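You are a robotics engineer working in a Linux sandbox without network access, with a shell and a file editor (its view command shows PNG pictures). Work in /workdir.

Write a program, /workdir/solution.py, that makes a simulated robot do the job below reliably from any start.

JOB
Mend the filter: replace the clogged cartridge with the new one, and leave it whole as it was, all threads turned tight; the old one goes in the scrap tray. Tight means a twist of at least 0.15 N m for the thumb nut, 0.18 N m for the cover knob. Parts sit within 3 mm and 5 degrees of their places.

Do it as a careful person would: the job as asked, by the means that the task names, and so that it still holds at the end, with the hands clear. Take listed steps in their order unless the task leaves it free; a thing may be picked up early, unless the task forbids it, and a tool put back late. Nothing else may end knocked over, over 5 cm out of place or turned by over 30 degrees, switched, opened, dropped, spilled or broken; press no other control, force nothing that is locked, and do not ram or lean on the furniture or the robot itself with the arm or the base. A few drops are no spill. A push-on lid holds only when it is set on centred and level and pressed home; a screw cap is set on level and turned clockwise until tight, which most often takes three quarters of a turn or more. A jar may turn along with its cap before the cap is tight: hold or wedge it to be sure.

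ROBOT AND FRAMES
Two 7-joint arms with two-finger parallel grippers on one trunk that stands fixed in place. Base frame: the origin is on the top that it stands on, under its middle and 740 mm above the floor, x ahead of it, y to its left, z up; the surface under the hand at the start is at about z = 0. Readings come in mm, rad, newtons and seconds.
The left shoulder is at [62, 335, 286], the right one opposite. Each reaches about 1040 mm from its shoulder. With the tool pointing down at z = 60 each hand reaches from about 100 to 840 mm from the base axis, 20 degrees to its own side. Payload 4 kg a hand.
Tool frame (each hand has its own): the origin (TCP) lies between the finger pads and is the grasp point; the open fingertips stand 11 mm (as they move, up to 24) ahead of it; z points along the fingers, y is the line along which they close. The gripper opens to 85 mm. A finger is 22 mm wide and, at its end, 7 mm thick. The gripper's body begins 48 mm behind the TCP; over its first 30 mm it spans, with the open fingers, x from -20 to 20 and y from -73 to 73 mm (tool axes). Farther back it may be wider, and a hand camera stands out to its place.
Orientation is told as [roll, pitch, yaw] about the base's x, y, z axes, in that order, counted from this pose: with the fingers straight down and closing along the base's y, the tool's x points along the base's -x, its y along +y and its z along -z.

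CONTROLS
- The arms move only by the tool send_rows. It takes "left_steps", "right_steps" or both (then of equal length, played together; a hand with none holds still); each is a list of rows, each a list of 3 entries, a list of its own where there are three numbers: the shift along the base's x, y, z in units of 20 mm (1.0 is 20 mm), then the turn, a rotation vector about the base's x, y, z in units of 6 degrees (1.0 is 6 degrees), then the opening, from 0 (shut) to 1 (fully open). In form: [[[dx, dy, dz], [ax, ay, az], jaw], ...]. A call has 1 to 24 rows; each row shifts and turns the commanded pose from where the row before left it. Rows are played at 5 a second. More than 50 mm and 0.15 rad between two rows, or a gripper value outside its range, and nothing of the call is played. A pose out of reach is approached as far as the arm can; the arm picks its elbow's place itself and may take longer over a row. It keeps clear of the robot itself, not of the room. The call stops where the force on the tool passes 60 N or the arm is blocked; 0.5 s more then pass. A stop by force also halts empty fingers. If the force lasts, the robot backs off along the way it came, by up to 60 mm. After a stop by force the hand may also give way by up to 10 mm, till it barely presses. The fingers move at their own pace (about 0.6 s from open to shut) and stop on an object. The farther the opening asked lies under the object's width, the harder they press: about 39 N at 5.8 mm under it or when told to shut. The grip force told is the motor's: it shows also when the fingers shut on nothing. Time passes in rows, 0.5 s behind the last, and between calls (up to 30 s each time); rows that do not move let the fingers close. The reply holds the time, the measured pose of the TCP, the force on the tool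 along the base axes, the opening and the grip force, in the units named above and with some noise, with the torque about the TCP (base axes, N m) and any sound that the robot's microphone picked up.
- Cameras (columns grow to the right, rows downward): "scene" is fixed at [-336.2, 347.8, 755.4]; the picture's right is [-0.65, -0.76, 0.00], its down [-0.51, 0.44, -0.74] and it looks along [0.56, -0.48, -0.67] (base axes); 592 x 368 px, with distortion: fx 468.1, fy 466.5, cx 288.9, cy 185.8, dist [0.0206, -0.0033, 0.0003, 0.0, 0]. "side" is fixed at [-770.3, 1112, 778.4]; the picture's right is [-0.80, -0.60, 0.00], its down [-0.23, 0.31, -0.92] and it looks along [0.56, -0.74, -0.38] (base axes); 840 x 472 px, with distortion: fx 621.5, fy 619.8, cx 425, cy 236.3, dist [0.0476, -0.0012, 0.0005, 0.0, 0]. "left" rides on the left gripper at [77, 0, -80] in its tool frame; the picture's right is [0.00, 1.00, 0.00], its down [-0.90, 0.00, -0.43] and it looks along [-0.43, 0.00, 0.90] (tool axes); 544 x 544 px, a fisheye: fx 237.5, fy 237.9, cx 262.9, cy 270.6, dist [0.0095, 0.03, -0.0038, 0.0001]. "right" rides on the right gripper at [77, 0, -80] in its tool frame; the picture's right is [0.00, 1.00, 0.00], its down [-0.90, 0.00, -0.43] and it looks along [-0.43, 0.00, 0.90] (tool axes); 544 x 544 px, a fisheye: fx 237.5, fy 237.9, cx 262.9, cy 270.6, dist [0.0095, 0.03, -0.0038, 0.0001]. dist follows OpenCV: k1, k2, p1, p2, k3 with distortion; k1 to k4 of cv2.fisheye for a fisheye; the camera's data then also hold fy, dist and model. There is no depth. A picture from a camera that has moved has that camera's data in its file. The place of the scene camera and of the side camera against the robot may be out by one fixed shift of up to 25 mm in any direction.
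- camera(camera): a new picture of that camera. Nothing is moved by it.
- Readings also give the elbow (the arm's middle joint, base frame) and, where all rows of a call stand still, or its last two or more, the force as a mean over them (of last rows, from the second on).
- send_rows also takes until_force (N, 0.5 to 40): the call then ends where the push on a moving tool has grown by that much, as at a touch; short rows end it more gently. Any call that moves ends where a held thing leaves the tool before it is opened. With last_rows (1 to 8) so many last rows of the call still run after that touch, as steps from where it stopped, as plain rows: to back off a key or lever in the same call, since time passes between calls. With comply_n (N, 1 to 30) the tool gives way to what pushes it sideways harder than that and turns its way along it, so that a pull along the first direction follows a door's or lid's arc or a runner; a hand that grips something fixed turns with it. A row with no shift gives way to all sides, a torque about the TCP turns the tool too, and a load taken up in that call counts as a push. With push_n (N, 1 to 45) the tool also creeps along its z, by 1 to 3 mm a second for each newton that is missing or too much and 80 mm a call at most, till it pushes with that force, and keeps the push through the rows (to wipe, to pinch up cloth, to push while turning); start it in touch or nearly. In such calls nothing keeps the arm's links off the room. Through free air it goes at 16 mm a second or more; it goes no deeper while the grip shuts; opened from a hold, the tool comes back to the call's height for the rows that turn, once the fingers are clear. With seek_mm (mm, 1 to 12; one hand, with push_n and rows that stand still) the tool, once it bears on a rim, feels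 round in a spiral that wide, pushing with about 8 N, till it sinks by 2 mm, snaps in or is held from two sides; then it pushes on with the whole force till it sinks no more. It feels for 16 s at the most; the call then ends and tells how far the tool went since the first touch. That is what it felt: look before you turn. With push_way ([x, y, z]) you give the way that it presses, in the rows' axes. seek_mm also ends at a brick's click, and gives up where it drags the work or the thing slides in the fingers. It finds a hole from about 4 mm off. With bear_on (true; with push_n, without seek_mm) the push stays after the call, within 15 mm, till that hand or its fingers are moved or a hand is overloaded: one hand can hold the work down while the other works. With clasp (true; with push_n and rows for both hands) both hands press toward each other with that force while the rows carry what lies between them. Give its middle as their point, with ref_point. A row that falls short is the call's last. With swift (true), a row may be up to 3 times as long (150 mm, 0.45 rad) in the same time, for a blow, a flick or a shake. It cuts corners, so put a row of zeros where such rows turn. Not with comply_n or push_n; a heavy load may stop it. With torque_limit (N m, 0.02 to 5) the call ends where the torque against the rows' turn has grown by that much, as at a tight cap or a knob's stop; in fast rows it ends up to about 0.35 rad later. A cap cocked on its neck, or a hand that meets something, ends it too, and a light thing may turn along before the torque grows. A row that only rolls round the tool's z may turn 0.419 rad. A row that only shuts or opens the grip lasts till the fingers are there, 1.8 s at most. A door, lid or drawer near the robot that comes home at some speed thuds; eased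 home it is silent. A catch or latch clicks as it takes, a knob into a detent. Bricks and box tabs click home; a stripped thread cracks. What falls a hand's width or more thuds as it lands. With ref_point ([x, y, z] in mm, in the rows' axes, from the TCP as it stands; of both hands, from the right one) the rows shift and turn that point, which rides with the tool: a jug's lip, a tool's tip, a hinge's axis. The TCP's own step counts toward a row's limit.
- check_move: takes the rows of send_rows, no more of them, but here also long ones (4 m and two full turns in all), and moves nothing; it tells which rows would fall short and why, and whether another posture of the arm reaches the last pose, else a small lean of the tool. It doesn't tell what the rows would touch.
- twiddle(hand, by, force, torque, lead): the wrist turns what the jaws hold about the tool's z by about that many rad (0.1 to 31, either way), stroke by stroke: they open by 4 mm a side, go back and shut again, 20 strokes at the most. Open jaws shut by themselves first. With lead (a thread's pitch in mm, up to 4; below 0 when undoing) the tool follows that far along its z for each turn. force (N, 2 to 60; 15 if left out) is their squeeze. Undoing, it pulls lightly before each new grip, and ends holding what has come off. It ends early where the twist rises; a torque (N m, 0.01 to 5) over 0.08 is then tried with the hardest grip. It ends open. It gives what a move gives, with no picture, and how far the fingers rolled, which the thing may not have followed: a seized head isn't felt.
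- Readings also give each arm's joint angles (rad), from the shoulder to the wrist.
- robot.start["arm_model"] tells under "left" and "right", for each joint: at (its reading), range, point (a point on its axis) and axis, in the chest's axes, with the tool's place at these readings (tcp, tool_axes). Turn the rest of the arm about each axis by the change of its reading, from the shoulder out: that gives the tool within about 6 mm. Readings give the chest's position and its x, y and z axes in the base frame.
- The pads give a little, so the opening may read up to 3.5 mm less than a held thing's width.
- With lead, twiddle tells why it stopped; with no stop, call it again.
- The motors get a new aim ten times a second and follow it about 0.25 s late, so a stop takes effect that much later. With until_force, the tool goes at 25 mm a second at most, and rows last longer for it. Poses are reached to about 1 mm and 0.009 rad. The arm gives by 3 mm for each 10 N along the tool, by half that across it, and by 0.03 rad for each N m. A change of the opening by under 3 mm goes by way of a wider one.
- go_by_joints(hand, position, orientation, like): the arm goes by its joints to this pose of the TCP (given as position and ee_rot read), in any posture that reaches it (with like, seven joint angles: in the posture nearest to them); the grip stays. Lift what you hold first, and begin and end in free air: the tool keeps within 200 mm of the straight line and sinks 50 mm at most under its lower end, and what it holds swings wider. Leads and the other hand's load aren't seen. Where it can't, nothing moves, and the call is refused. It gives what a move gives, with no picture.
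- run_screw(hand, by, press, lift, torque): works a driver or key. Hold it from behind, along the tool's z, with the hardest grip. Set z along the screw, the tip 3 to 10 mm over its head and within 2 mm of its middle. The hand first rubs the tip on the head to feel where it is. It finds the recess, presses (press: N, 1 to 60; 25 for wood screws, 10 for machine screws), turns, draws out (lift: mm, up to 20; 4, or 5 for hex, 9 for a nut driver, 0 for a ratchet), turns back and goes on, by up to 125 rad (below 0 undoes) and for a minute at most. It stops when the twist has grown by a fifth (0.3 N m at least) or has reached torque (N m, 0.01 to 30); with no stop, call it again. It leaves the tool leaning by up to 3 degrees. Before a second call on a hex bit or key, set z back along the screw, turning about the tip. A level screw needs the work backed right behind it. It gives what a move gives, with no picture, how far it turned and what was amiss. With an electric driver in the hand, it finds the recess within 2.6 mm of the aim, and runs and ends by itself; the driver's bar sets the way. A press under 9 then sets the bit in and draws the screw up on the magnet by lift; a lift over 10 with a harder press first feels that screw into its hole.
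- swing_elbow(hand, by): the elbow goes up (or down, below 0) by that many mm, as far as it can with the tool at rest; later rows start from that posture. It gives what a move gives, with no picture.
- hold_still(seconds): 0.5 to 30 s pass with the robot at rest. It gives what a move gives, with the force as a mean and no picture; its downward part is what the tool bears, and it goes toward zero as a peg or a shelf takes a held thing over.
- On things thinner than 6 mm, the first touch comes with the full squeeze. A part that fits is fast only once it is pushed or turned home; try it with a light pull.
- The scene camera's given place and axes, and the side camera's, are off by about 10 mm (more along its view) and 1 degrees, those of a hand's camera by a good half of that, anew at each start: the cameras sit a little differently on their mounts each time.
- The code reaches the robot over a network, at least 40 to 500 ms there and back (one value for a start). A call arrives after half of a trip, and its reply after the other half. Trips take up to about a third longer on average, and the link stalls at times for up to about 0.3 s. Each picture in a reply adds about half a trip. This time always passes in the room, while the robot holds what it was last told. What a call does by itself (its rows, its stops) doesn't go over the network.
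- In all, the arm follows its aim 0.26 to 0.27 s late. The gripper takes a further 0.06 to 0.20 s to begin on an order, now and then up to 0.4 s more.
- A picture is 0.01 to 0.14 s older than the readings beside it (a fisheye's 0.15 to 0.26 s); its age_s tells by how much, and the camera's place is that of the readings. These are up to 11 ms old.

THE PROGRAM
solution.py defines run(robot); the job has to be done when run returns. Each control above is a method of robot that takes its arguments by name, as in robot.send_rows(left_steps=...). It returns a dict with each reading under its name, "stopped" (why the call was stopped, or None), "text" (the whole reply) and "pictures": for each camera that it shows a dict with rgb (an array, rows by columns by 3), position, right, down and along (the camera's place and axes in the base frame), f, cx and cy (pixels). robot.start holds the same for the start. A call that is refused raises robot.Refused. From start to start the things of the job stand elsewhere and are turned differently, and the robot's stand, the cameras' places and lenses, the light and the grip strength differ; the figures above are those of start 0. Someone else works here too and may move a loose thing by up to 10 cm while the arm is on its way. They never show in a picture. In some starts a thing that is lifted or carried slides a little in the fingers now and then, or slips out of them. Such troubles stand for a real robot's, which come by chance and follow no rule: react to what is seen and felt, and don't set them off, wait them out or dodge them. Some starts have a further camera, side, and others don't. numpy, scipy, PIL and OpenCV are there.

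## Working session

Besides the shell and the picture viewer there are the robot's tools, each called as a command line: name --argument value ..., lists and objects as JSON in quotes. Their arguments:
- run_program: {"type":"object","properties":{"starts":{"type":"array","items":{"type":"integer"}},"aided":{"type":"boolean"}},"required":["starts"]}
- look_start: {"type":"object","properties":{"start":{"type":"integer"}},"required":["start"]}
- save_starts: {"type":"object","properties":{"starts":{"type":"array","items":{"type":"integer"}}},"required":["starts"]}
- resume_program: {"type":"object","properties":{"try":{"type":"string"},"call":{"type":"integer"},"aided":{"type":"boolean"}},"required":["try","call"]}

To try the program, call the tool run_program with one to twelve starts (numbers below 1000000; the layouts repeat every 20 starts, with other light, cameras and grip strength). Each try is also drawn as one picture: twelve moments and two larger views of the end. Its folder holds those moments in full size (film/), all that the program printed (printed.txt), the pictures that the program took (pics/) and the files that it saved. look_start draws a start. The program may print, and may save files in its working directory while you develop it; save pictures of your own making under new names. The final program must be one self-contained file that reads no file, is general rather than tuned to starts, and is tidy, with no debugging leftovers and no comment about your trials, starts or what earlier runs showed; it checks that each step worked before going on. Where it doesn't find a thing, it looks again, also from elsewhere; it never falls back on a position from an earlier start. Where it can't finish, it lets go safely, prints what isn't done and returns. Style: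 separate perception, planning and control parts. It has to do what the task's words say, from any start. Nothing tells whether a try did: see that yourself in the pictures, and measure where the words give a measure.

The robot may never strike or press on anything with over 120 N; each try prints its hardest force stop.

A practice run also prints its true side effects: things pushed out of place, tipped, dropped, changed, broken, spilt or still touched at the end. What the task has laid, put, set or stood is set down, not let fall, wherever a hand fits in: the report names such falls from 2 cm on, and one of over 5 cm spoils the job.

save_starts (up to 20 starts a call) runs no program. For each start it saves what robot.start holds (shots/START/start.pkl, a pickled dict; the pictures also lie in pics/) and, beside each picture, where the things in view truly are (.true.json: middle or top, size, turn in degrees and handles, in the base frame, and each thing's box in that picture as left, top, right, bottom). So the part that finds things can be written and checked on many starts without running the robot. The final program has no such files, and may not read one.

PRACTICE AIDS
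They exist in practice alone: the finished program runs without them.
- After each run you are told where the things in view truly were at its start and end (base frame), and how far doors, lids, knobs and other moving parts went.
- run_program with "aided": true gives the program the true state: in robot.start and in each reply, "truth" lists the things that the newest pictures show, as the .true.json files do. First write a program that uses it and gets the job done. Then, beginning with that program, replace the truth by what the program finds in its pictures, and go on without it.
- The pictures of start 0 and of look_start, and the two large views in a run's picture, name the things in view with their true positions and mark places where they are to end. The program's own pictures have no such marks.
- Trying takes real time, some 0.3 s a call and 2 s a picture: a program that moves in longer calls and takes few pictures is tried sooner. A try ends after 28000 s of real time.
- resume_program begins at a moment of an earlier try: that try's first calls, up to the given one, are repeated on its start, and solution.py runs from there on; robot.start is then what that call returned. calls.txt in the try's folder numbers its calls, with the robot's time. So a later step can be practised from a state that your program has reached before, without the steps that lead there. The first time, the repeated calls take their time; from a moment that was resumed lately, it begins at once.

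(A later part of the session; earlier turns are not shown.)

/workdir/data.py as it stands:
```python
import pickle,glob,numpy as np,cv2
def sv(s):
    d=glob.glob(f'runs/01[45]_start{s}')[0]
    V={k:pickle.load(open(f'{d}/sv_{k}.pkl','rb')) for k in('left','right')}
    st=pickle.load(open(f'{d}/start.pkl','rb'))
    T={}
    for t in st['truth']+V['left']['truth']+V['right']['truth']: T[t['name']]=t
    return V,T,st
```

View /workdir/start0/pics/000_scene.png

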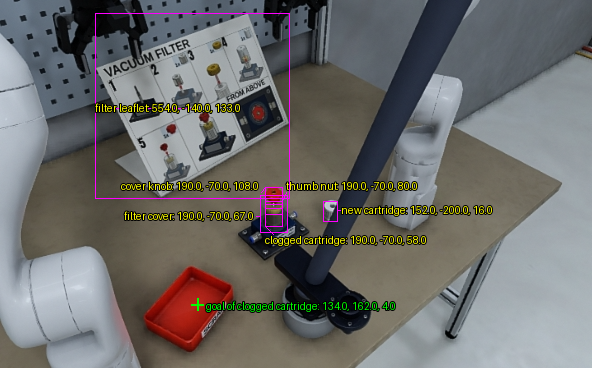

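```bash
cd /workdir && for r in 008 010 011 012; do echo "=== $r"; sed -n '/^def run/,$p' runs/${r}_start0/solution.py; echo '--- printed'; cut -c1-170 runs/${r}_start0/printed.txt | head -70; done
```

```text
=== 008
def run(robot):
    np.set_printoptions(precision=3,suppress=True,linewidth=150)
    A=Arm(robot,'left');A.jaw=0
    y=np.radians(108)
    def touch(p,z,f=3,tag='touch'):
        go(A,[p[0],p[1],z],y,step=2,until_force=f,settle=0)
    go(A,A.p+[0,0,35],yaw_of(A),step=10);go(A,[190,-70,145],y);A.pic('n_hand')
    go(A,[260,-190,145],y);go(A,[260,-190,35],y);touch([260,-190],15)
    grip(A,0.6);go(A,[260,-190,90],y);A.pic('n0');tr(A,'thumb nut')
    go(A,[260,-190,150],y);go(A,[190,-70,150],y,jaw=0.65);go(A,[190,-70,78],y);A.pic('o0');grip(A,0.2);A.show('old')
    go(A,[190,-70,160],y,step=10);A.pic('o_hand');tr(A,'clogged cartridge')
    go(A,[300,60,160],y);go(A,[300,60,45],y);touch([300,60],25);grip(A,0.65);go(A,[300,60,130],y);A.pic('o1')
    go(A,[215,-20,135],y);go(A,[190,-70,135],y,jaw=1);A.pic('s0');go(A,[190,-70,100],y);A.pic('s1');go(A,[190,-70,150],y)
    go(A,[152,-200,150],y,jaw=0.65);go(A,[152,-200,90],y);A.pic('w0');go(A,[152,-200,36],y);A.pic('w1');grip(A,0.2);A.show('new')
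    go(A,[152,-200,160],y);A.pic('w_hand');tr(A,'new cartridge')
    go(A,[190,-70,160],y);go(A,[190,-70,145],y);A.show('over');A.pic('w2');touch([190,-70],70);tr(A,'new cartridge')
    grip(A,0.65);go(A,[190,-70,150],y);A.pic('w3');tr(A,'new cartridge')
    go(A,[260,-190,150],y);go(A,[260,-190,25],y);grip(A,0);A.show('nut');go(A,[260,-190,145],y);tr(A,'thumb nut')
    go(A,[190,-70,145],y);go(A,[190,-70,132],y);A.show('over');A.pic('n2');tr(A,'thumb nut')
--- printed
stopped t=342 260.8 -190.1 23.6 | -0.004 -0.005 1.88 F 0.5 -0.8 0.3 Tz -0.01 w 31.1 39.4  stopped in row 8 (left hand): the force on the tool changed by as much as was as
   TRUE thumb nut [260.0, -189.0, 6.0] 33.0 0 [0.0, 12.0]
old t=350 190 -70.4 75.9 | -0.005 -0.002 1.887 F -0.05 -0.04 -0.04 Tz -0.06 w 33.3 38.7  
   TRUE clogged cartridge [190.0, -70.0, 143.0] -90.0 0 [127.0, 159.0]
stopped t=359 302 59.5 33.9 | 0 0 1.889 F 0.4 0.1 0.6 Tz 0.03 w 33.3 38.9  stopped in row 7 (left hand): the force on the tool changed by as much as was asked; the comman
new t=373 153 -199.7 36 | 0.005 -0.004 1.89 F 0.06 0.08 0.06 Tz -0.02 w 33.2 38.8  
   TRUE new cartridge [151.0, -201.0, 142.0] -1.0 1 [126.0, 159.0]
over t=378 191.1 -69.8 144.5 | 0.004 -0.005 1.88 F -0.4 0.1 0.4 Tz 0.0 w 33.2 38.6  
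stopped t=387 188.8 -68.7 78.3 | -0.004 0.005 1.887 F 0 -0.4 -0.6 Tz 0.0 w 33.2 38.6  stopped in row 11 (left hand): the force on the tool changed by as much as was asked
   TRUE new cartridge [189.0, -69.0, 58.0] 0.0 1 [42.0, 75.0]
   TRUE new cartridge [189.0, -69.0, 58.0] 0.0 0 [42.0, 74.0]
nut t=395 261.8 -189.3 26.1 | 0.004 0.005 1.885 F -0.2 -0.13 0.02 Tz -0.01 w 30.8 38.6  
   TRUE thumb nut [261.0, -191.0, 126.0] 33.0 0 [120.0, 132.0]
over t=400 190.6 -70.1 132.8 | 0 0.005 1.885 F -0.6 0 -0.3 Tz 0.02 w 30.8 38.6  
   TRUE thumb nut [190.0, -70.0, 113.0] 33.0 0 [107.0, 119.0]
=== 010
def run(robot):
    np.set_printoptions(precision=3,suppress=True,linewidth=150)
    A=Arm(robot,'left');A.jaw=0
    y=np.radians(108)
    def rel(d,step=2,**k):
        n=int(np.ceil(np.linalg.norm(d)/step))
        A.rows([[[x/n/20 for x in d],Z3,A.jaw]]*n,**k)
    def sh(t):
        if A.r['stopped']:A.r['stopped']=A.r['stopped'][:110]
        A.show(t)
    def turn(a,rate,dz=0,**k):
        n=int(np.ceil(abs(a)/rate));A.rows([[[0,0,dz/n/20],[0,0,-a/n/np.radians(6)],A.jaw]]*n,**k)
    grip(A,0);sh('shut')
    turn(3.0,0.3,-0.7,torque_limit=0.1);sh('fast')
    turn(1.6,0.07,-0.4,torque_limit=0.1);sh('slow');extra(A.r);still(A);sh('still');print(list(A.r)[-8:]);tr(A,'thumb nut')
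    for i in range(6):
        turn(0.03,0.03);sh('step')
        if abs(A.r['left_torque'][2])>0.35:break
    tr(A,'thumb nut')
    grip(A,0.55);go(A,A.p+[0,0,60],yaw_of(A));go(A,[190,-70,160],y)
    go(A,[311,-31,160],y,jaw=0.85);go(A,[311,-31,57],y);grip(A,0.5);sh('cover');go(A,[311,-31,175],y);tr(A,'filter cover');go(A,[190,-70,175],y);go(A,[190,-70,112],y,step=10,until_force=5)
    for off in (3.5,2.5,1.5,0):
        go(A,[190+off,-70,112],y);sh('off %g'%off);rel([0,0,-22],1.5,until_force=4);sh(' touch');tr(A,'filter cover')
        if A.p[2]<95:break
        rel([0,0,112-A.p[2]],4)
    grip(A,0.85);go(A,[190,-70,160],y);tr(A,'filter cover')
    go(A,[310,-127,160],y,jaw=0.6);go(A,[310,-127,29],np.radians(111));grip(A,0);sh('knob');go(A,[310,-127,145],y);go(A,[190,-70,145],y);tr(A,'cover knob')
--- printed
shut t=521 190 -70.2 100.8 | -0.004 0 -2.304 F 0.06 0.04 -0.04 Tz 0.03 w 30.9 39.1  
fast t=524 190 -69.6 100.2 | -0.007 0 0.976 F -0.4 -0.3 -0.7 Tz -0.01 w 30.9 38.9  
slow t=528 190.3 -69.9 99.9 | -0.005 0 -0.203 F 1.9 0.6 0.7 Tz -0.07 w 30.9 38.0  stopped in row 18 (left hand): the torque grew by the amount asked; the commanded pose i
   TXT ["left joints allow a turn about the tool's z of: [2.094, -5.934]", 'stopped in row 18 (left hand): the torque grew by the amount asked; the commanded pose is now 
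still t=529 190.2 -69.9 99.9 | -0.004 -0.002 -0.199 F 0.66 0.14 0.72 Tz 0.07 w 30.9 39.0  
['right_finger_force', 'right_joint angles', 'right_elbow', "left joints allow a turn about the tool's z of", 'chest position', 'chest axes', 'truth', 'pictures']
   TRUE thumb nut [190.0, -70.0, 80.0] 153.0 0 [74.0, 86.0]
step t=530 190.2 -69.9 99.9 | -0.003 -0.002 -0.223 F -0.5 1 0 Tz 0.06 w 30.9 38.1  
step t=531 190.2 -69.9 99.9 | -0.003 -0.002 -0.253 F 0.3 0.4 0.4 Tz 0.01 w 30.9 38.4  
step t=532 190.2 -69.9 99.9 | -0.002 -0.001 -0.281 F 0 0.3 0.4 Tz 0.13 w 30.9 38.5  
step t=533 190.2 -69.9 99.9 | -0.002 -0.002 -0.314 F -0.3 -1.2 -0.8 Tz 0.21 w 30.9 38.6  
step t=534 190.2 -69.9 99.9 | -0.002 0 -0.344 F 0 1.4 1.8 Tz 0.25 w 30.9 38.6  
step t=535 190.2 -69.9 99.9 | -0.002 -0.002 -0.37 F -0.9 -1.3 -0.3 Tz 0.3 w 30.9 38.3  
   TRUE thumb nut [190.0, -70.0, 80.0] 144.0 0 [74.0, 86.0]
cover t=546 310.4 -30.8 58 | -0.002 0.002 1.89 F -0.07 -0.13 -0.01 Tz -0.06 w 52.6 31.3  
   TRUE filter cover [311.0, -31.0, 147.0] -90.0 0 [117.0, 178.0]
off 3.5 t=554 193.8 -69.4 112.1 | 0 -0.002 1.89 F 0 1 -0.5 Tz 0.01 w 52.6 31.2  
 touch t=556 192.3 -69.7 108.6 | -0.002 0.004 1.881 F 0.1 0.1 0.1 Tz 0.0 w 52.6 31.6  stopped in row 5 (left hand): the force on the tool changed by as much as was asked;
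   TRUE filter cover [193.0, -71.0, 81.0] -90.0 0 [51.0, 112.0]
off 2.5 t=558 192.3 -69 111.1 | 0.002 -0.004 1.89 F 0.2 -0.3 -0.9 Tz 0.01 w 51.9 31.2  
 touch t=560 191.6 -69.3 108.3 | 0.002 -0.004 1.89 F -1.5 0.9 1.2 Tz 0.01 w 51.9 31.7  stopped in row 5 (left hand): the force on the tool changed by as much as was asked
   TRUE filter cover [192.0, -70.0, 81.0] -90.0 0 [50.0, 112.0]
off 1.5 t=562 191.1 -70.2 112.2 | 0.001 -0.003 1.881 F 0.4 0.9 -0.5 Tz -0.05 w 51.9 31.6  
 touch t=564 190.1 -70.3 107.5 | 0.001 -0.003 1.881 F 0.1 0.3 -0.9 Tz 0.01 w 51.9 31.6  stopped in row 6 (left hand): the force on the tool changed by as much as was aske
   TRUE filter cover [190.0, -71.0, 80.0] -90.0 0 [49.0, 111.0]
off 0 t=566 189.2 -69.3 112.3 | -0.004 0.005 1.883 F -0.2 0 -0.9 Tz 0.01 w 51.9 32.0  
 touch t=569 189.1 -69.3 94 | -0.004 0.005 1.881 F 0.2 0.5 0.4 Tz -0.01 w 51.9 31.6  stopped in row 15 (left hand): the force on the tool changed by as much as was asked;
   TRUE filter cover [189.0, -70.0, 67.0] -90.0 0 [36.0, 97.0]
   TRUE filter cover [189.0, -70.0, 67.0] -90.0 0 [36.0, 97.0]
knob t=578 308.6 -125.9 29.6 | 0 -0.002 1.934 F -0.18 0.24 -0.03 Tz 0.0 w 34.1 38.9  
   TRUE cover knob [189.0, -71.0, 126.0] 48.0 2 [115.0, 138.0]
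=== 011
def run(robot):
    np.set_printoptions(precision=3,suppress=True,linewidth=150)
    A=Arm(robot,'left');A.jaw=0
    y=np.radians(108)
    def rel(d,step=2,**k):
        n=int(np.ceil(np.linalg.norm(d)/step))
        A.rows([[[x/n/20 for x in d],Z3,A.jaw]]*n,**k)
    def sh(t):
        if A.r['stopped']:A.r['stopped']=A.r['stopped'][:60]
        A.show(t)
    def turn(a,rate,dz=0,**k):
        n=int(np.ceil(abs(a)/rate));A.rows([[[0,0,dz/n/20],[0,0,-a/n/np.radians(6)],A.jaw]]*n,**k)
    for off in (3,2):
        go(A,[190+off,-69.5,143],y);sh('off %g'%off);rel([0,0,-14],1,until_force=8);sh(' touch');tr(A,'cover knob')
        rel([0,0,143-A.p[2]],4)
    go(A,[193,-68,141],y);sh('seek')
    A.rows([[Z3,Z3,0]]*3,push_n=8,seek_mm=5);sh('sought');extra(A.r);tr(A,'cover knob')
    A.rows(rollrows(-2.09,Z3,0));sh('wound');tr(A,'cover knob')
    S=4.19
    for i in range(8):
        A.rows([[Z3,Z3,0]]+rollrows(S,[0,0,-0.67],0),**(dict(push_n=4) if i<1 else dict(torque_limit=0.15)));sh('turn');
        if i in(0,7):tr(A,'cover knob')
        if A.r['stopped']:break
        if i<1:
            z=A.p[2];nudge(A,[0,0,3],3);sh('pull');nudge(A,[0,0,-3],0)
        z=A.p[2]
        A.rows([[Z3,Z3,0.55]]+rollrows(-S,Z3,0.55));A.rows(level(A,[190,-70,z],0.55))
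    grip(A,0)
--- printed
off 3 t=582 192.3 -69.3 143.5 | 0 0 1.885 F 0 0.5 -0.9 Tz 0.03 w 34.0 39.0  
 touch t=584 193.9 -70.7 138 | 0 0 1.885 F -0.6 0.5 0.1 Tz 0.02 w 34.0 38.9  stopped in row 10 (left hand): the force on the tool changed
   TRUE cover knob [194.0, -72.0, 119.0] 48.0 2 [107.0, 131.0]
off 2 t=587 192.2 -69.5 143.3 | 0 0 1.885 F -0.6 0 -0.2 Tz -0.01 w 34.0 38.6  
 touch t=590 191 -68.9 136.5 | 0 -0.002 1.883 F 0 0.3 0.4 Tz 0.0 w 34.0 38.8  stopped in row 11 (left hand): the force on the tool changed
   TRUE cover knob [192.0, -70.0, 118.0] 48.0 2 [106.0, 129.0]
seek t=592 193.7 -66.8 141.5 | 0 0 1.885 F -0.2 0.3 0 Tz 0.0 w 34.0 38.8  
sought t=598 189.6 -68.1 132.4 | 0.003 0.003 1.883 F -0.24 0.3 6.61 Tz 0.02 w 34.0 38.9  stopped in row 3 (left hand): it sank and bears again, or is
   TXT ["left joints allow a turn about the tool's z of: [4.189, -3.84]", 'the left tool went since the first touch: [-4.2, -1.4, -5.0]', 'stopped in row 3 (left hand): i
   TRUE cover knob [190.0, -70.0, 114.0] 47.0 0 [103.0, 125.0]
wound t=600 189.4 -70.6 133.5 | 0.009 0.003 -2.321 F 1.2 -2 1.2 Tz -0.44 w 34.0 39.0  
   TRUE cover knob [190.0, -70.0, 114.0] 50.0 0 [103.0, 125.0]
turn t=608 190.8 -70.3 132.9 | 0.002 -0.002 -0.213 F 3.1 -2.8 5.7 Tz 0.02 w 34.0 38.4  
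   TRUE cover knob [190.0, -70.0, 113.0] 171.0 0 [102.0, 124.0]
pull t=609 190.9 -70.3 133 | 0.004 0.002 -0.215 F 2.83 -4.6 -0.91 Tz -0.03 w 34.0 38.6  
turn t=621 189.6 -69.9 132.5 | -0.005 -0.003 -0.22 F -3.5 -0.3 2.6 Tz 0.02 w 33.6 39.1  
turn t=631 189.8 -69.9 132.8 | -0.005 -0.007 -0.222 F -1 3.1 1.3 Tz -0.01 w 34.0 38.5  
turn t=640 190.4 -70 132.2 | 0 -0.005 -0.22 F -1.7 4.8 2.5 Tz 0.06 w 33.6 38.5  
turn t=650 190.1 -69.9 131.8 | -0.002 -0.005 -0.214 F 0.9 -1.1 -0.6 Tz 0.06 w 34.0 38.0  
turn t=660 189.5 -69.9 131 | -0.002 0.002 -0.222 F -5.3 4.5 0 Tz -0.03 w 33.6 39.2  
turn t=670 189.6 -69.9 130.9 | 0 -0.002 -0.22 F -1.6 0.9 1.8 Tz -0.04 w 33.9 39.1  
turn t=680 189.3 -69.8 129.6 | -0.003 -0.002 -0.218 F -2.6 -0.6 1.5 Tz -0.02 w 33.9 38.7  
   TRUE cover knob [190.0, -70.0, 109.0] -68.0 0 [98.0, 120.0]
=== 012
def run(robot):
    np.set_printoptions(precision=3,suppress=True,linewidth=150)
    A=Arm(robot,'left');A.jaw=0
    def sh(t):
        if A.r['stopped']:A.r['stopped']=A.r['stopped'][:60]
        A.show(t)
    def turn(a,rate,dz=0,**k):
        n=int(np.ceil(abs(a)/rate));A.rows([[[0,0,dz/n/20],[0,0,-a/n/np.radians(6)],A.jaw]]*n,**k)
    turn(3.5,0.4,-0.5,torque_limit=0.15);sh('fast')
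    turn(2.8,0.14,-0.4,torque_limit=0.15);sh('slow');still(A);sh('still');tr(A,'cover knob')
    for i in range(14):
        turn(0.04,0.04);sh('step');print([l for l in A.r['text'].split('\n') if 'sound' in l or 'heard' in l])
        if abs(A.r['left_torque'][2])>0.6:break
    tr(A,'cover knob')
    grip(A,0.6);go(A,A.p+[0,0,60],yaw_of(A));tr(A,'cover knob')
--- printed
fast t=690 189 -70.2 128.6 | -0.007 0.002 0.475 F -2.6 -0.1 0 Tz 0.02 w 33.9 38.4  
slow t=692 189.1 -69.4 128.3 | -0.005 0.002 -0.415 F -0.7 -1 0.8 Tz -0.12 w 33.9 38.5  stopped in row 7 (left hand): the torque grew by the amount 
still t=694 189.1 -69.4 128.3 | -0.005 0.002 -0.412 F -0.55 -0.31 0.76 Tz 0.02 w 33.9 38.2  
   TRUE cover knob [190.0, -70.0, 108.0] 42.0 0 [97.0, 119.0]
step t=695 189.1 -69.4 128.3 | -0.005 0.002 -0.449 F -0.5 0.2 0.4 Tz 0.18 w 33.9 39.0  
[]
step t=696 189.2 -69.4 128.3 | -0.003 0.002 -0.487 F -0.2 1.6 2.9 Tz 0.16 w 33.9 39.0  
[]
step t=696 189.2 -69.3 128.3 | -0.004 0.002 -0.526 F -0.5 -1.5 -0.5 Tz 0.18 w 33.9 38.3  
[]
step t=697 189.2 -69.3 128.3 | -0.004 0.004 -0.564 F 1.1 0.7 0.5 Tz 0.21 w 33.9 38.2  
[]
step t=698 189.2 -69.3 128.3 | -0.004 0.002 -0.607 F -0.7 0.5 0 Tz 0.16 w 33.9 38.4  
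[]
step t=699 189.3 -69.3 128.3 | -0.002 0.002 -0.644 F 0.2 -0.3 -0.7 Tz 0.26 w 33.9 38.2  
[]
step t=700 189.4 -69.3 128.3 | -0.005 0.004 -0.687 F -0.6 0.1 -0.5 Tz 0.25 w 33.9 37.5  
[]
step t=701 189.4 -69.2 128.3 | -0.003 0.004 -0.726 F -0.1 -0.5 0.4 Tz 0.16 w 33.4 36.6  
[]
step t=702 189.4 -69.2 128.3 | -0.003 0.003 -0.766 F 0.1 -0.3 0 Tz 0.11 w 32.8 35.3  
[]
step t=702 189.5 -69.3 128.4 | -0.003 0.003 -0.811 F 1.1 -1.2 0.6 Tz 0.05 w 32.6 34.0  
[]
step t=703 189.5 -69.3 128.4 | -0.001 0.003 -0.846 F 0.6 1.5 0.7 Tz -0.04 w 31.8 32.6  
[]
step t=705 189.5 -69.1 128.3 | -0.004 -0.002 -0.893 F 2.4 -2 2.1 Tz -0.13 w 31.7 38.5  
[]
step t=706 189.3 -68.9 128.3 | -0.004 0.005 -0.934 F 1.8 0.2 0.2 Tz -0.11 w 31.0 35.9  
[]
step t=706 189.4 -68.9 128.4 | -0.002 0.006 -0.977 F 1 0.7 0.3 Tz -0.11 w 30.5 33.0  
[]
   TRUE cover knob [190.0, -70.0, 108.0] 30.0 0 [97.0, 119.0]
   TRUE cover knob [190.0, -70.0, 108.0] 31.0 0 [97.0, 119.0]
```

```bash
cd /workdir && python3 - <<'E'
from data import *
for s in range(20,40):
    V,T,st=sv(s)
    print(s, 'F',T['cover knob']['centre'][:2],'N',T['new cartridge']['centre'][:2],'T',T['vac scrap']['top'][:2],round(T['vac scrap']['yaw']),'L',T['filter leaflet']['centre'][:2],round(T['filter leaflet']['yaw']),[ (k,v.get('centre')) for k,v in T.items() if k not in ('cover knob','filter cover','thumb nut','clogged cartridge','new cartridge','vac scrap','scrap tray','filter leaflet')])
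print(st['arm_model']['left'])
print(T['vac scrap'],T['new cartridge'])
E
```

```text
20 F [190.0, -70.0] N [152.0, -201.0] T [134.0, 161.0] -69 L [554.0, -140.0] -83 []
21 F [297.0, 240.0] N [252.0, 336.0] T [373.0, 387.0] -107 L [407.0, 31.0] -126 []
22 F [240.0, 130.0] N [323.0, 60.0] T [287.0, 388.0] -104 L [608.0, 141.0] -102 [('thread sealant tin', [655.0, 590.0, 38.0])]
23 F [240.0, -220.0] N [127.0, -183.0] T [137.0, -2.0] -100 L [597.0, -278.0] -78 []
24 F [297.0, 240.0] N [124.0, 190.0] T [391.0, 473.0] -127 L [539.0, 102.0] -155 []
25 F [190.0, -70.0] N [81.0, -201.0] T [261.0, 150.0] -55 L [551.0, -196.0] -101 []
26 F [297.0, 240.0] N [77.0, 215.0] T [509.0, 373.0] -158 L [367.0, 36.0] -130 []
27 F [226.0, 170.0] N [-4.0, 267.0] T [362.0, 274.0] -105 L [435.0, -104.0] -145 []
28 F [190.0, 30.0] N [32.0, -86.0] T [251.0, 268.0] -95 L [545.0, -45.0] -108 [('thread sealant tin', [605.0, 490.0, 38.0])]
29 F [140.0, 130.0] N [131.0, -133.0] T [210.0, 371.0] -94 L [462.0, 24.0] -75 [('thread sealant tin', [555.0, 590.0, 38.0])]
30 F [190.0, 80.0] N [299.0, 73.0] T [192.0, 317.0] -74 L [506.0, 145.0] -70 [('thread sealant tin', [605.0, 540.0, 38.0])]
31 F [297.0, 240.0] N [222.0, 115.0] T [444.0, 461.0] -114 L [459.0, -34.0] -124 []
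32 F [190.0, -170.0] N [267.0, -226.0] T [188.0, 78.0] -69 L [529.0, -306.0] -98 []
33 F [297.0, 240.0] N [172.0, 233.0] T [336.0, 453.0] -135 L [454.0, 100.0] -128 []
34 F [240.0, 80.0] N [212.0, -187.0] T [296.0, 310.0] -79 L [494.0, 56.0] -94 [('thread sealant tin', [655.0, 540.0, 38.0])]
35 F [297.0, 240.0] N [31.0, 103.0] T [379.0, 433.0] -169 L [539.0, 18.0] -128 []
36 F [255.0, -198.0] N [358.0, -156.0] T [151.0, 50.0] -59 L [523.0, -93.0] -44 [('thread sealant tin', [223.0, 421.0, 38.0])]
37 F [297.0, 240.0] N [37.0, 140.0] T [412.0, 478.0] -110 L [455.0, 97.0] -137 []
38 F [190.0, -70.0] N [178.0, -211.0] T [197.0, 160.0] -124 L [506.0, 32.0] -99 []
39 F [297.0, 240.0] N [245.0, 90.0] T [418.0, 328.0] -142 L [391.0, -22.0] -144 []
{'at': [-0.21537, 0.07557, 0.39636, 1.50657, -0.02915, 1.56521, -2.53073], 'range': [[-3.05433, 3.05433], [-2.19911, 2.19911], [-3.05433, 3.05433], [0.03491, 2.53073], [-3.05433, 3.05433], [-2.04204, 2.04204], [-3.05433, 3.05433]], 'point': [[60.0, 330.0, -128.3], [58.9, 335.3, 0.0], [73.0, 344.9, 209.8], [92.2, 343.0, 419.4], [266.6, 457.3, 418.1], [353.4, 518.0, 417.5], [353.6, 517.8, 250.0]], 'axis': [[0.0, 0.0, -1.0], [-0.2136, 0.9769, 0.0], [0.0737, 0.0161, 0.9972], [-0.5731, 0.819, 0.0291], [0.8192, 0.5735, -0.0055], [-0.5735, 0.8192, -0.0001], [0.0001, 0.0, -1.0]], 'slides': [False, False, False, False, False, False, False], 'tcp': [353.6, 517.8, 108.0], 'tool_axes': [[-1.0, 0.0001, -0.0001], [0.0001, 1.0, 0.0], [0.0001, 0.0, -1.0]]}
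{'name': 'vac scrap', 'top': [418.0, 328.0, 4.0], 'size': [124.0, 94.0], 'yaw': -142.0} {'name': 'new cartridge', 'centre': [245.0, 90.0, 16.0], 'size': [34.0, 34.0, 32.0], 'yaw': -106.0, 'tilt': 0, 'foot_top_z': [0.0, 32.0]}
```

```bash
cd /workdir && for r in 007 009; do echo "=== $r"; sed -n '/^def run/,$p' runs/${r}_start0/solution.py; echo '--- printed'; cut -c1-150 runs/${r}_start0/printed.txt | head -75; done
```

```text
=== 007
def run(robot):
    np.set_printoptions(precision=3,suppress=True,linewidth=150)
    A=Arm(robot,'left');A.jaw=0
    y=np.radians(108)
    go(A,A.p+[0,0,25],yaw_of(A),step=10);go(A,[190,-70,160],y);A.show('',1);A.pic('k_hand')
    go(A,[310,-130,160],y);go(A,[310,-130,42],y);A.show()
    go(A,[310,-130,18],y,step=2,until_force=3);extra(A.r)
    grip(A,0.6);A.show();go(A,[310,-130,120],y);A.pic('k0');tr(A,'cover knob')
    go(A,[190,-70,150],y,jaw=1);A.pic('c0')
    go(A,[190,-70,92],y);go(A,[190,-70,92],y);A.show();grip(A,0.5);A.show('cover');A.pic('c1')
    go(A,[190,-70,180],y,step=10);A.show();A.pic('c2');tr(A,'filter cover')
    go(A,[310,-30,180],y);go(A,[310,-30,68],y)
    go(A,[310,-30,45],y,step=2,until_force=3)
    grip(A,1);go(A,[310,-30,120],y);A.pic('c3');tr(A,'filter cover')
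    go(A,[310,-30,200],y);A.pic('c4')
    go(A,[190,-70,150],y,jaw=0.5);A.pic('n0')
    go(A,[190,-70,99],y);A.show();A.pic('n1')
    S=4.19
    A.rows(rollrows(S/2,Z3,0.5))
    for i in range(24):
        A.rows(level(A,[190,-70,99+0.67*i],0.5)+[[Z3,Z3,0]]+rollrows(-S,[0,0,0.67],0)+[[[0,0,0.125],Z3,0]]+[[Z3,Z3,0]]*3);A.show('pull');tr(A,'thumb nut')
        if abs(A.r['left_mean force'][2])<2:break
        A.rows([[Z3,Z3,0.5]]+rollrows(S,[0,0,-2.5],0.5))
--- printed
 t=200 189.7 -70.6 160.2 | 0 0 1.885 F 0.2 0.7 -0.6 Tz 0.04 w 34.3 39.1 q 1.75 0.49 0.7 1.84 -0.39 0.95 0.38 
 t=204 309.5 -132.3 41.8 | 0 0.002 1.885 F 0.4 0.1 -0.4 Tz -0.01 w 34.3 38.7  
stopped t=206 309.9 -128.1 27.9 | -0.002 0.002 1.885 F 0.8 0.8 0.5 Tz 0.04 w 34.3 38.8  stopped in row 9 (left hand): the force on the tool changed by
   TXT ["left joints allow a turn about the tool's z of: [3.665, -4.014]", "stopped in row 9 (left hand): the force on the tool changed by as much as 
 t=207 309.9 -128.1 27.9 | -0.002 0.002 1.885 F -0.07 0.3 0.03 Tz 0.0 w 51.4 0.0  
   TRUE cover knob [310.0, -127.0, 11.0] 51.0 0 [0.0, 22.0]
 t=213 190.3 -70.7 92.2 | 0.004 0.002 1.885 F 0.1 0.6 -0.4 Tz -0.05 w 85.3 0.1  
cover t=214 189.7 -70.6 92.3 | 0.004 0.002 1.885 F 0.31 0.29 0.56 Tz 0.01 w 51.7 33.6  
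 t=217 189.9 -70.9 179.7 | -0.002 -0.002 1.885 F 0.5 0.8 -1.5 Tz 0.02 w 51.7 33.1  
   TRUE filter cover [190.0, -70.0, 154.0] -90.0 0 [123.0, 185.0]
stopped t=223 311.1 -32 56.4 | 0.001 0.003 1.885 F 0.6 -0.3 0.2 Tz 0.01 w 51.7 33.0  stopped in row 8 (left hand): the force on the tool changed by as
   TRUE filter cover [311.0, -32.0, 31.0] -90.0 0 [0.0, 61.0]
 t=231 190.1 -69.9 98.5 | 0.002 0.005 1.888 F -1 0.1 0.3 Tz -0.02 w 42.6 0.1  
pull t=239 190.6 -69.4 99.7 | 0 0.006 -2.299 F 1.68 -3.15 -5.53 Tz 0.03 w 31.3 38.6  
   TRUE thumb nut [190.0, -70.0, 81.0] 151.0 0 [75.0, 87.0]
pull t=250 190.2 -69.6 101 | 0.005 0 -2.292 F 3.86 -0.74 -5.32 Tz 0.0 w 31.5 38.8  
   TRUE thumb nut [190.0, -70.0, 82.0] 32.0 0 [76.0, 88.0]
pull t=260 189.7 -70 101.2 | 0.009 -0.002 -2.295 F 2.1 -3.87 -6.19 Tz 0.0 w 31.0 38.5  
   TRUE thumb nut [190.0, -70.0, 83.0] -87.0 0 [77.0, 89.0]
pull t=271 190 -69.9 102.3 | 0.007 0.002 -2.3 F -0.6 1.07 -6.1 Tz 0.01 w 30.9 38.7  
   TRUE thumb nut [190.0, -70.0, 84.0] 153.0 0 [78.0, 90.0]
pull t=281 190 -70.1 103.5 | 0.002 0.002 -2.3 F 1.21 -0.79 -6.06 Tz -0.01 w 30.7 38.6  
   TRUE thumb nut [190.0, -70.0, 85.0] 33.0 0 [79.0, 91.0]
pull t=291 190.1 -69.6 104.5 | 0.009 0 -2.292 F 2.66 0.65 -3.95 Tz -0.04 w 30.8 39.1  
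   TRUE thumb nut [190.0, -70.0, 86.0] -87.0 0 [80.0, 92.0]
pull t=301 189.6 -70.2 104.1 | 0.005 -0.002 -2.3 F -1.62 1.59 -8.6 Tz 0.03 w 30.7 39.1  
   TRUE thumb nut [190.0, -70.0, 87.0] 154.0 0 [81.0, 93.0]
pull t=312 189.5 -70.4 105.8 | 0.004 -0.005 -2.303 F -1.06 -2.19 -6.04 Tz 0.05 w 30.9 39.0  
   TRUE thumb nut [190.0, -70.0, 88.0] 33.0 0 [82.0, 94.0]
pull t=323 190.4 -69.5 105.2 | 0.004 -0.003 -2.293 F 2.78 -0.39 -6.98 Tz 0.01 w 30.7 38.7  
   TRUE thumb nut [190.0, -70.0, 89.0] -86.0 0 [83.0, 95.0]
pull t=333 188.6 -69.2 108 | 0.004 0 -2.304 F -0.07 -0.04 -0.26 Tz -0.01 w 30.9 38.8  
   TRUE thumb nut [189.0, -69.0, 93.0] 154.0 0 [86.0, 99.0]
=== 009
def run(robot):
    np.set_printoptions(precision=3,suppress=True,linewidth=150)
    A=Arm(robot,'left');A.jaw=0
    y=np.radians(108)
    def rel(d,step=2,**k):
        n=int(np.ceil(np.linalg.norm(d)/step))
        A.rows([[[x/n/20 for x in d],Z3,A.jaw]]*n,**k)
    def sh(t):
        if A.r['stopped']:A.r['stopped']=A.r['stopped'][:70]
        A.show(t)
    go(A,[190,-70,116],y,step=5);sh('above')
    for off in (3,2,1.2):
        go(A,[190+off,-70,116],y);sh('off %g'%off);rel([0,0,-12],1,until_force=4);sh(' touch');still(A);sh('  still');tr(A,'thumb nut')
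        rel([0,0,7],4)
    go(A,[190,-70,116],y);A.rows(rollrows(-2.09,Z3,0));A.rows(level(A,[190,-70,116],0)+[[Z3,Z3,0]]);sh('wound')
    rel([0,0,-12],1,until_force=4);sh(' touch');still(A);sh('  still');tr(A,'thumb nut')
    S=4.19
    for i in range(14):
        A.rows([[Z3,Z3,0]]+rollrows(S,[0,0,-1],0),**(dict(push_n=4) if i<2 else dict(torque_limit=0.15)));sh('turn');tr(A,'thumb nut')
        if A.r['stopped']:break
        if i<2:
            z=A.p[2];nudge(A,[0,0,3],3);sh('pull');nudge(A,[0,0,-3],0)
            if abs(A.p[2]-z)>1.5:print('not engaged')
        z=A.p[2]
        A.rows([[Z3,Z3,0.5]]+rollrows(-S,Z3,0.5));A.rows(level(A,[190,-70,z],0.5))
        if i==7:break
--- printed
above t=400 189.4 -70.8 115.5 | 0.005 -0.002 1.885 F 0.2 0.8 0.6 Tz -0.01 w 30.8 38.5  
off 3 t=402 192.7 -70 116.8 | -0.005 0 1.883 F -2.8 1.4 0.9 Tz -0.02 w 30.8 38.5  
 touch t=404 192.6 -69.9 110.8 | -0.005 0.002 1.885 F -1.2 0.6 0.7 Tz 0.02 w 30.8 38.9  stopped in row 9 (left hand): the force on the tool changed by
  still t=405 192.5 -69.9 110.8 | -0.005 0.002 1.885 F -0.46 0.17 0.45 Tz 0.03 w 30.8 38.4  
   TRUE thumb nut [193.0, -70.0, 90.0] 33.0 1 [84.0, 96.0]
off 2 t=408 192.5 -70.8 116.1 | 0.004 0.005 1.885 F -0.3 1 -0.2 Tz 0.0 w 30.8 38.5  
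 touch t=410 190 -70 109.7 | 0.004 0.005 1.883 F -1.3 1.6 1.9 Tz -0.01 w 30.8 38.9  stopped in row 8 (left hand): the force on the tool changed by as 
  still t=411 190 -70 109.7 | 0.004 0.004 1.883 F -3.94 1.33 0.86 Tz 0.0 w 30.8 38.3  
   TRUE thumb nut [190.0, -70.0, 89.0] 33.0 0 [83.0, 95.0]
off 1.2 t=414 191.1 -70.6 115.4 | 0 -0.007 1.885 F 0.1 -0.3 -0.2 Tz 0.05 w 30.8 38.4  
 touch t=416 190.3 -70.1 109.8 | 0 -0.009 1.885 F 0 0.3 0.7 Tz -0.03 w 30.8 38.9  stopped in row 8 (left hand): the force on the tool changed by as mu
  still t=417 190.3 -70.1 109.8 | 0.002 -0.009 1.884 F -2.06 -0.36 0.44 Tz -0.01 w 30.8 38.3  
   TRUE thumb nut [190.0, -70.0, 89.0] 33.0 0 [83.0, 95.0]
wound t=423 190.7 -70.3 116.4 | -0.002 0.002 -2.307 F 0.3 0.4 -0.6 Tz 0.0 w 30.8 39.0  
 touch t=426 190.1 -69.8 110.2 | -0.002 0.002 -2.307 F 0.4 -0.2 0.3 Tz 0.03 w 30.8 38.9  stopped in row 9 (left hand): the force on the tool changed b
  still t=427 190.1 -69.8 110.2 | -0.002 0 -2.307 F -1.12 -1.57 0.03 Tz 0.0 w 30.8 38.8  
   TRUE thumb nut [190.0, -70.0, 89.0] 153.0 0 [83.0, 95.0]
turn t=434 189.9 -69.7 109.2 | -0.005 -0.004 -0.218 F -1.9 -0.3 4.9 Tz 0.02 w 30.8 39.3  
   TRUE thumb nut [190.0, -70.0, 88.0] -88.0 0 [82.0, 94.0]
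pull t=436 189.9 -69.7 109.3 | -0.005 -0.004 -0.216 F -1.54 -2.9 -2.25 Tz -0.04 w 30.8 38.1  
turn t=451 189.8 -69.7 108.3 | -0.003 0.005 -0.215 F -4.1 0.5 2.8 Tz 0.0 w 30.6 39.1  
   TRUE thumb nut [190.0, -70.0, 87.0] 32.0 0 [81.0, 93.0]
pull t=452 189.8 -69.7 108.3 | -0.003 0.007 -0.22 F -2.14 -1.95 -3.52 Tz 0.01 w 30.6 38.7  
turn t=464 189.6 -69.9 106.5 | -0.006 -0.002 -0.218 F -4.1 1.9 0.5 Tz 0.0 w 30.8 38.4  
   TRUE thumb nut [190.0, -70.0, 86.0] 152.0 0 [80.0, 92.0]
turn t=474 189.8 -69.9 105.7 | -0.005 -0.002 -0.213 F -1.7 1 1.7 Tz -0.01 w 30.8 38.3  
   TRUE thumb nut [190.0, -70.0, 85.0] -88.0 0 [79.0, 91.0]
turn t=484 188.6 -69.5 105 | -0.007 0.002 -0.218 F -4.2 1.4 -0.1 Tz 0.01 w 30.8 39.0  
   TRUE thumb nut [190.0, -70.0, 84.0] 32.0 0 [78.0, 90.0]
turn t=494 189.1 -69.7 104.4 | -0.005 -0.004 -0.22 F -1.7 -1.4 -0.6 Tz 0.0 w 31.0 38.5  
   TRUE thumb nut [190.0, -70.0, 83.0] 151.0 0 [77.0, 89.0]
turn t=504 190.5 -70.1 102.4 | -0.003 -0.002 -0.213 F -1.2 0.3 0.5 Tz 0.02 w 30.8 38.8  
   TRUE thumb nut [190.0, -70.0, 82.0] -88.0 0 [76.0, 88.0]
turn t=514 189.4 -69.7 101.4 | -0.005 0 -0.218 F -4 0.8 -0.2 Tz 0.02 w 30.8 38.9  
   TRUE thumb nut [190.0, -70.0, 81.0] 32.0 0 [75.0, 87.0]
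```

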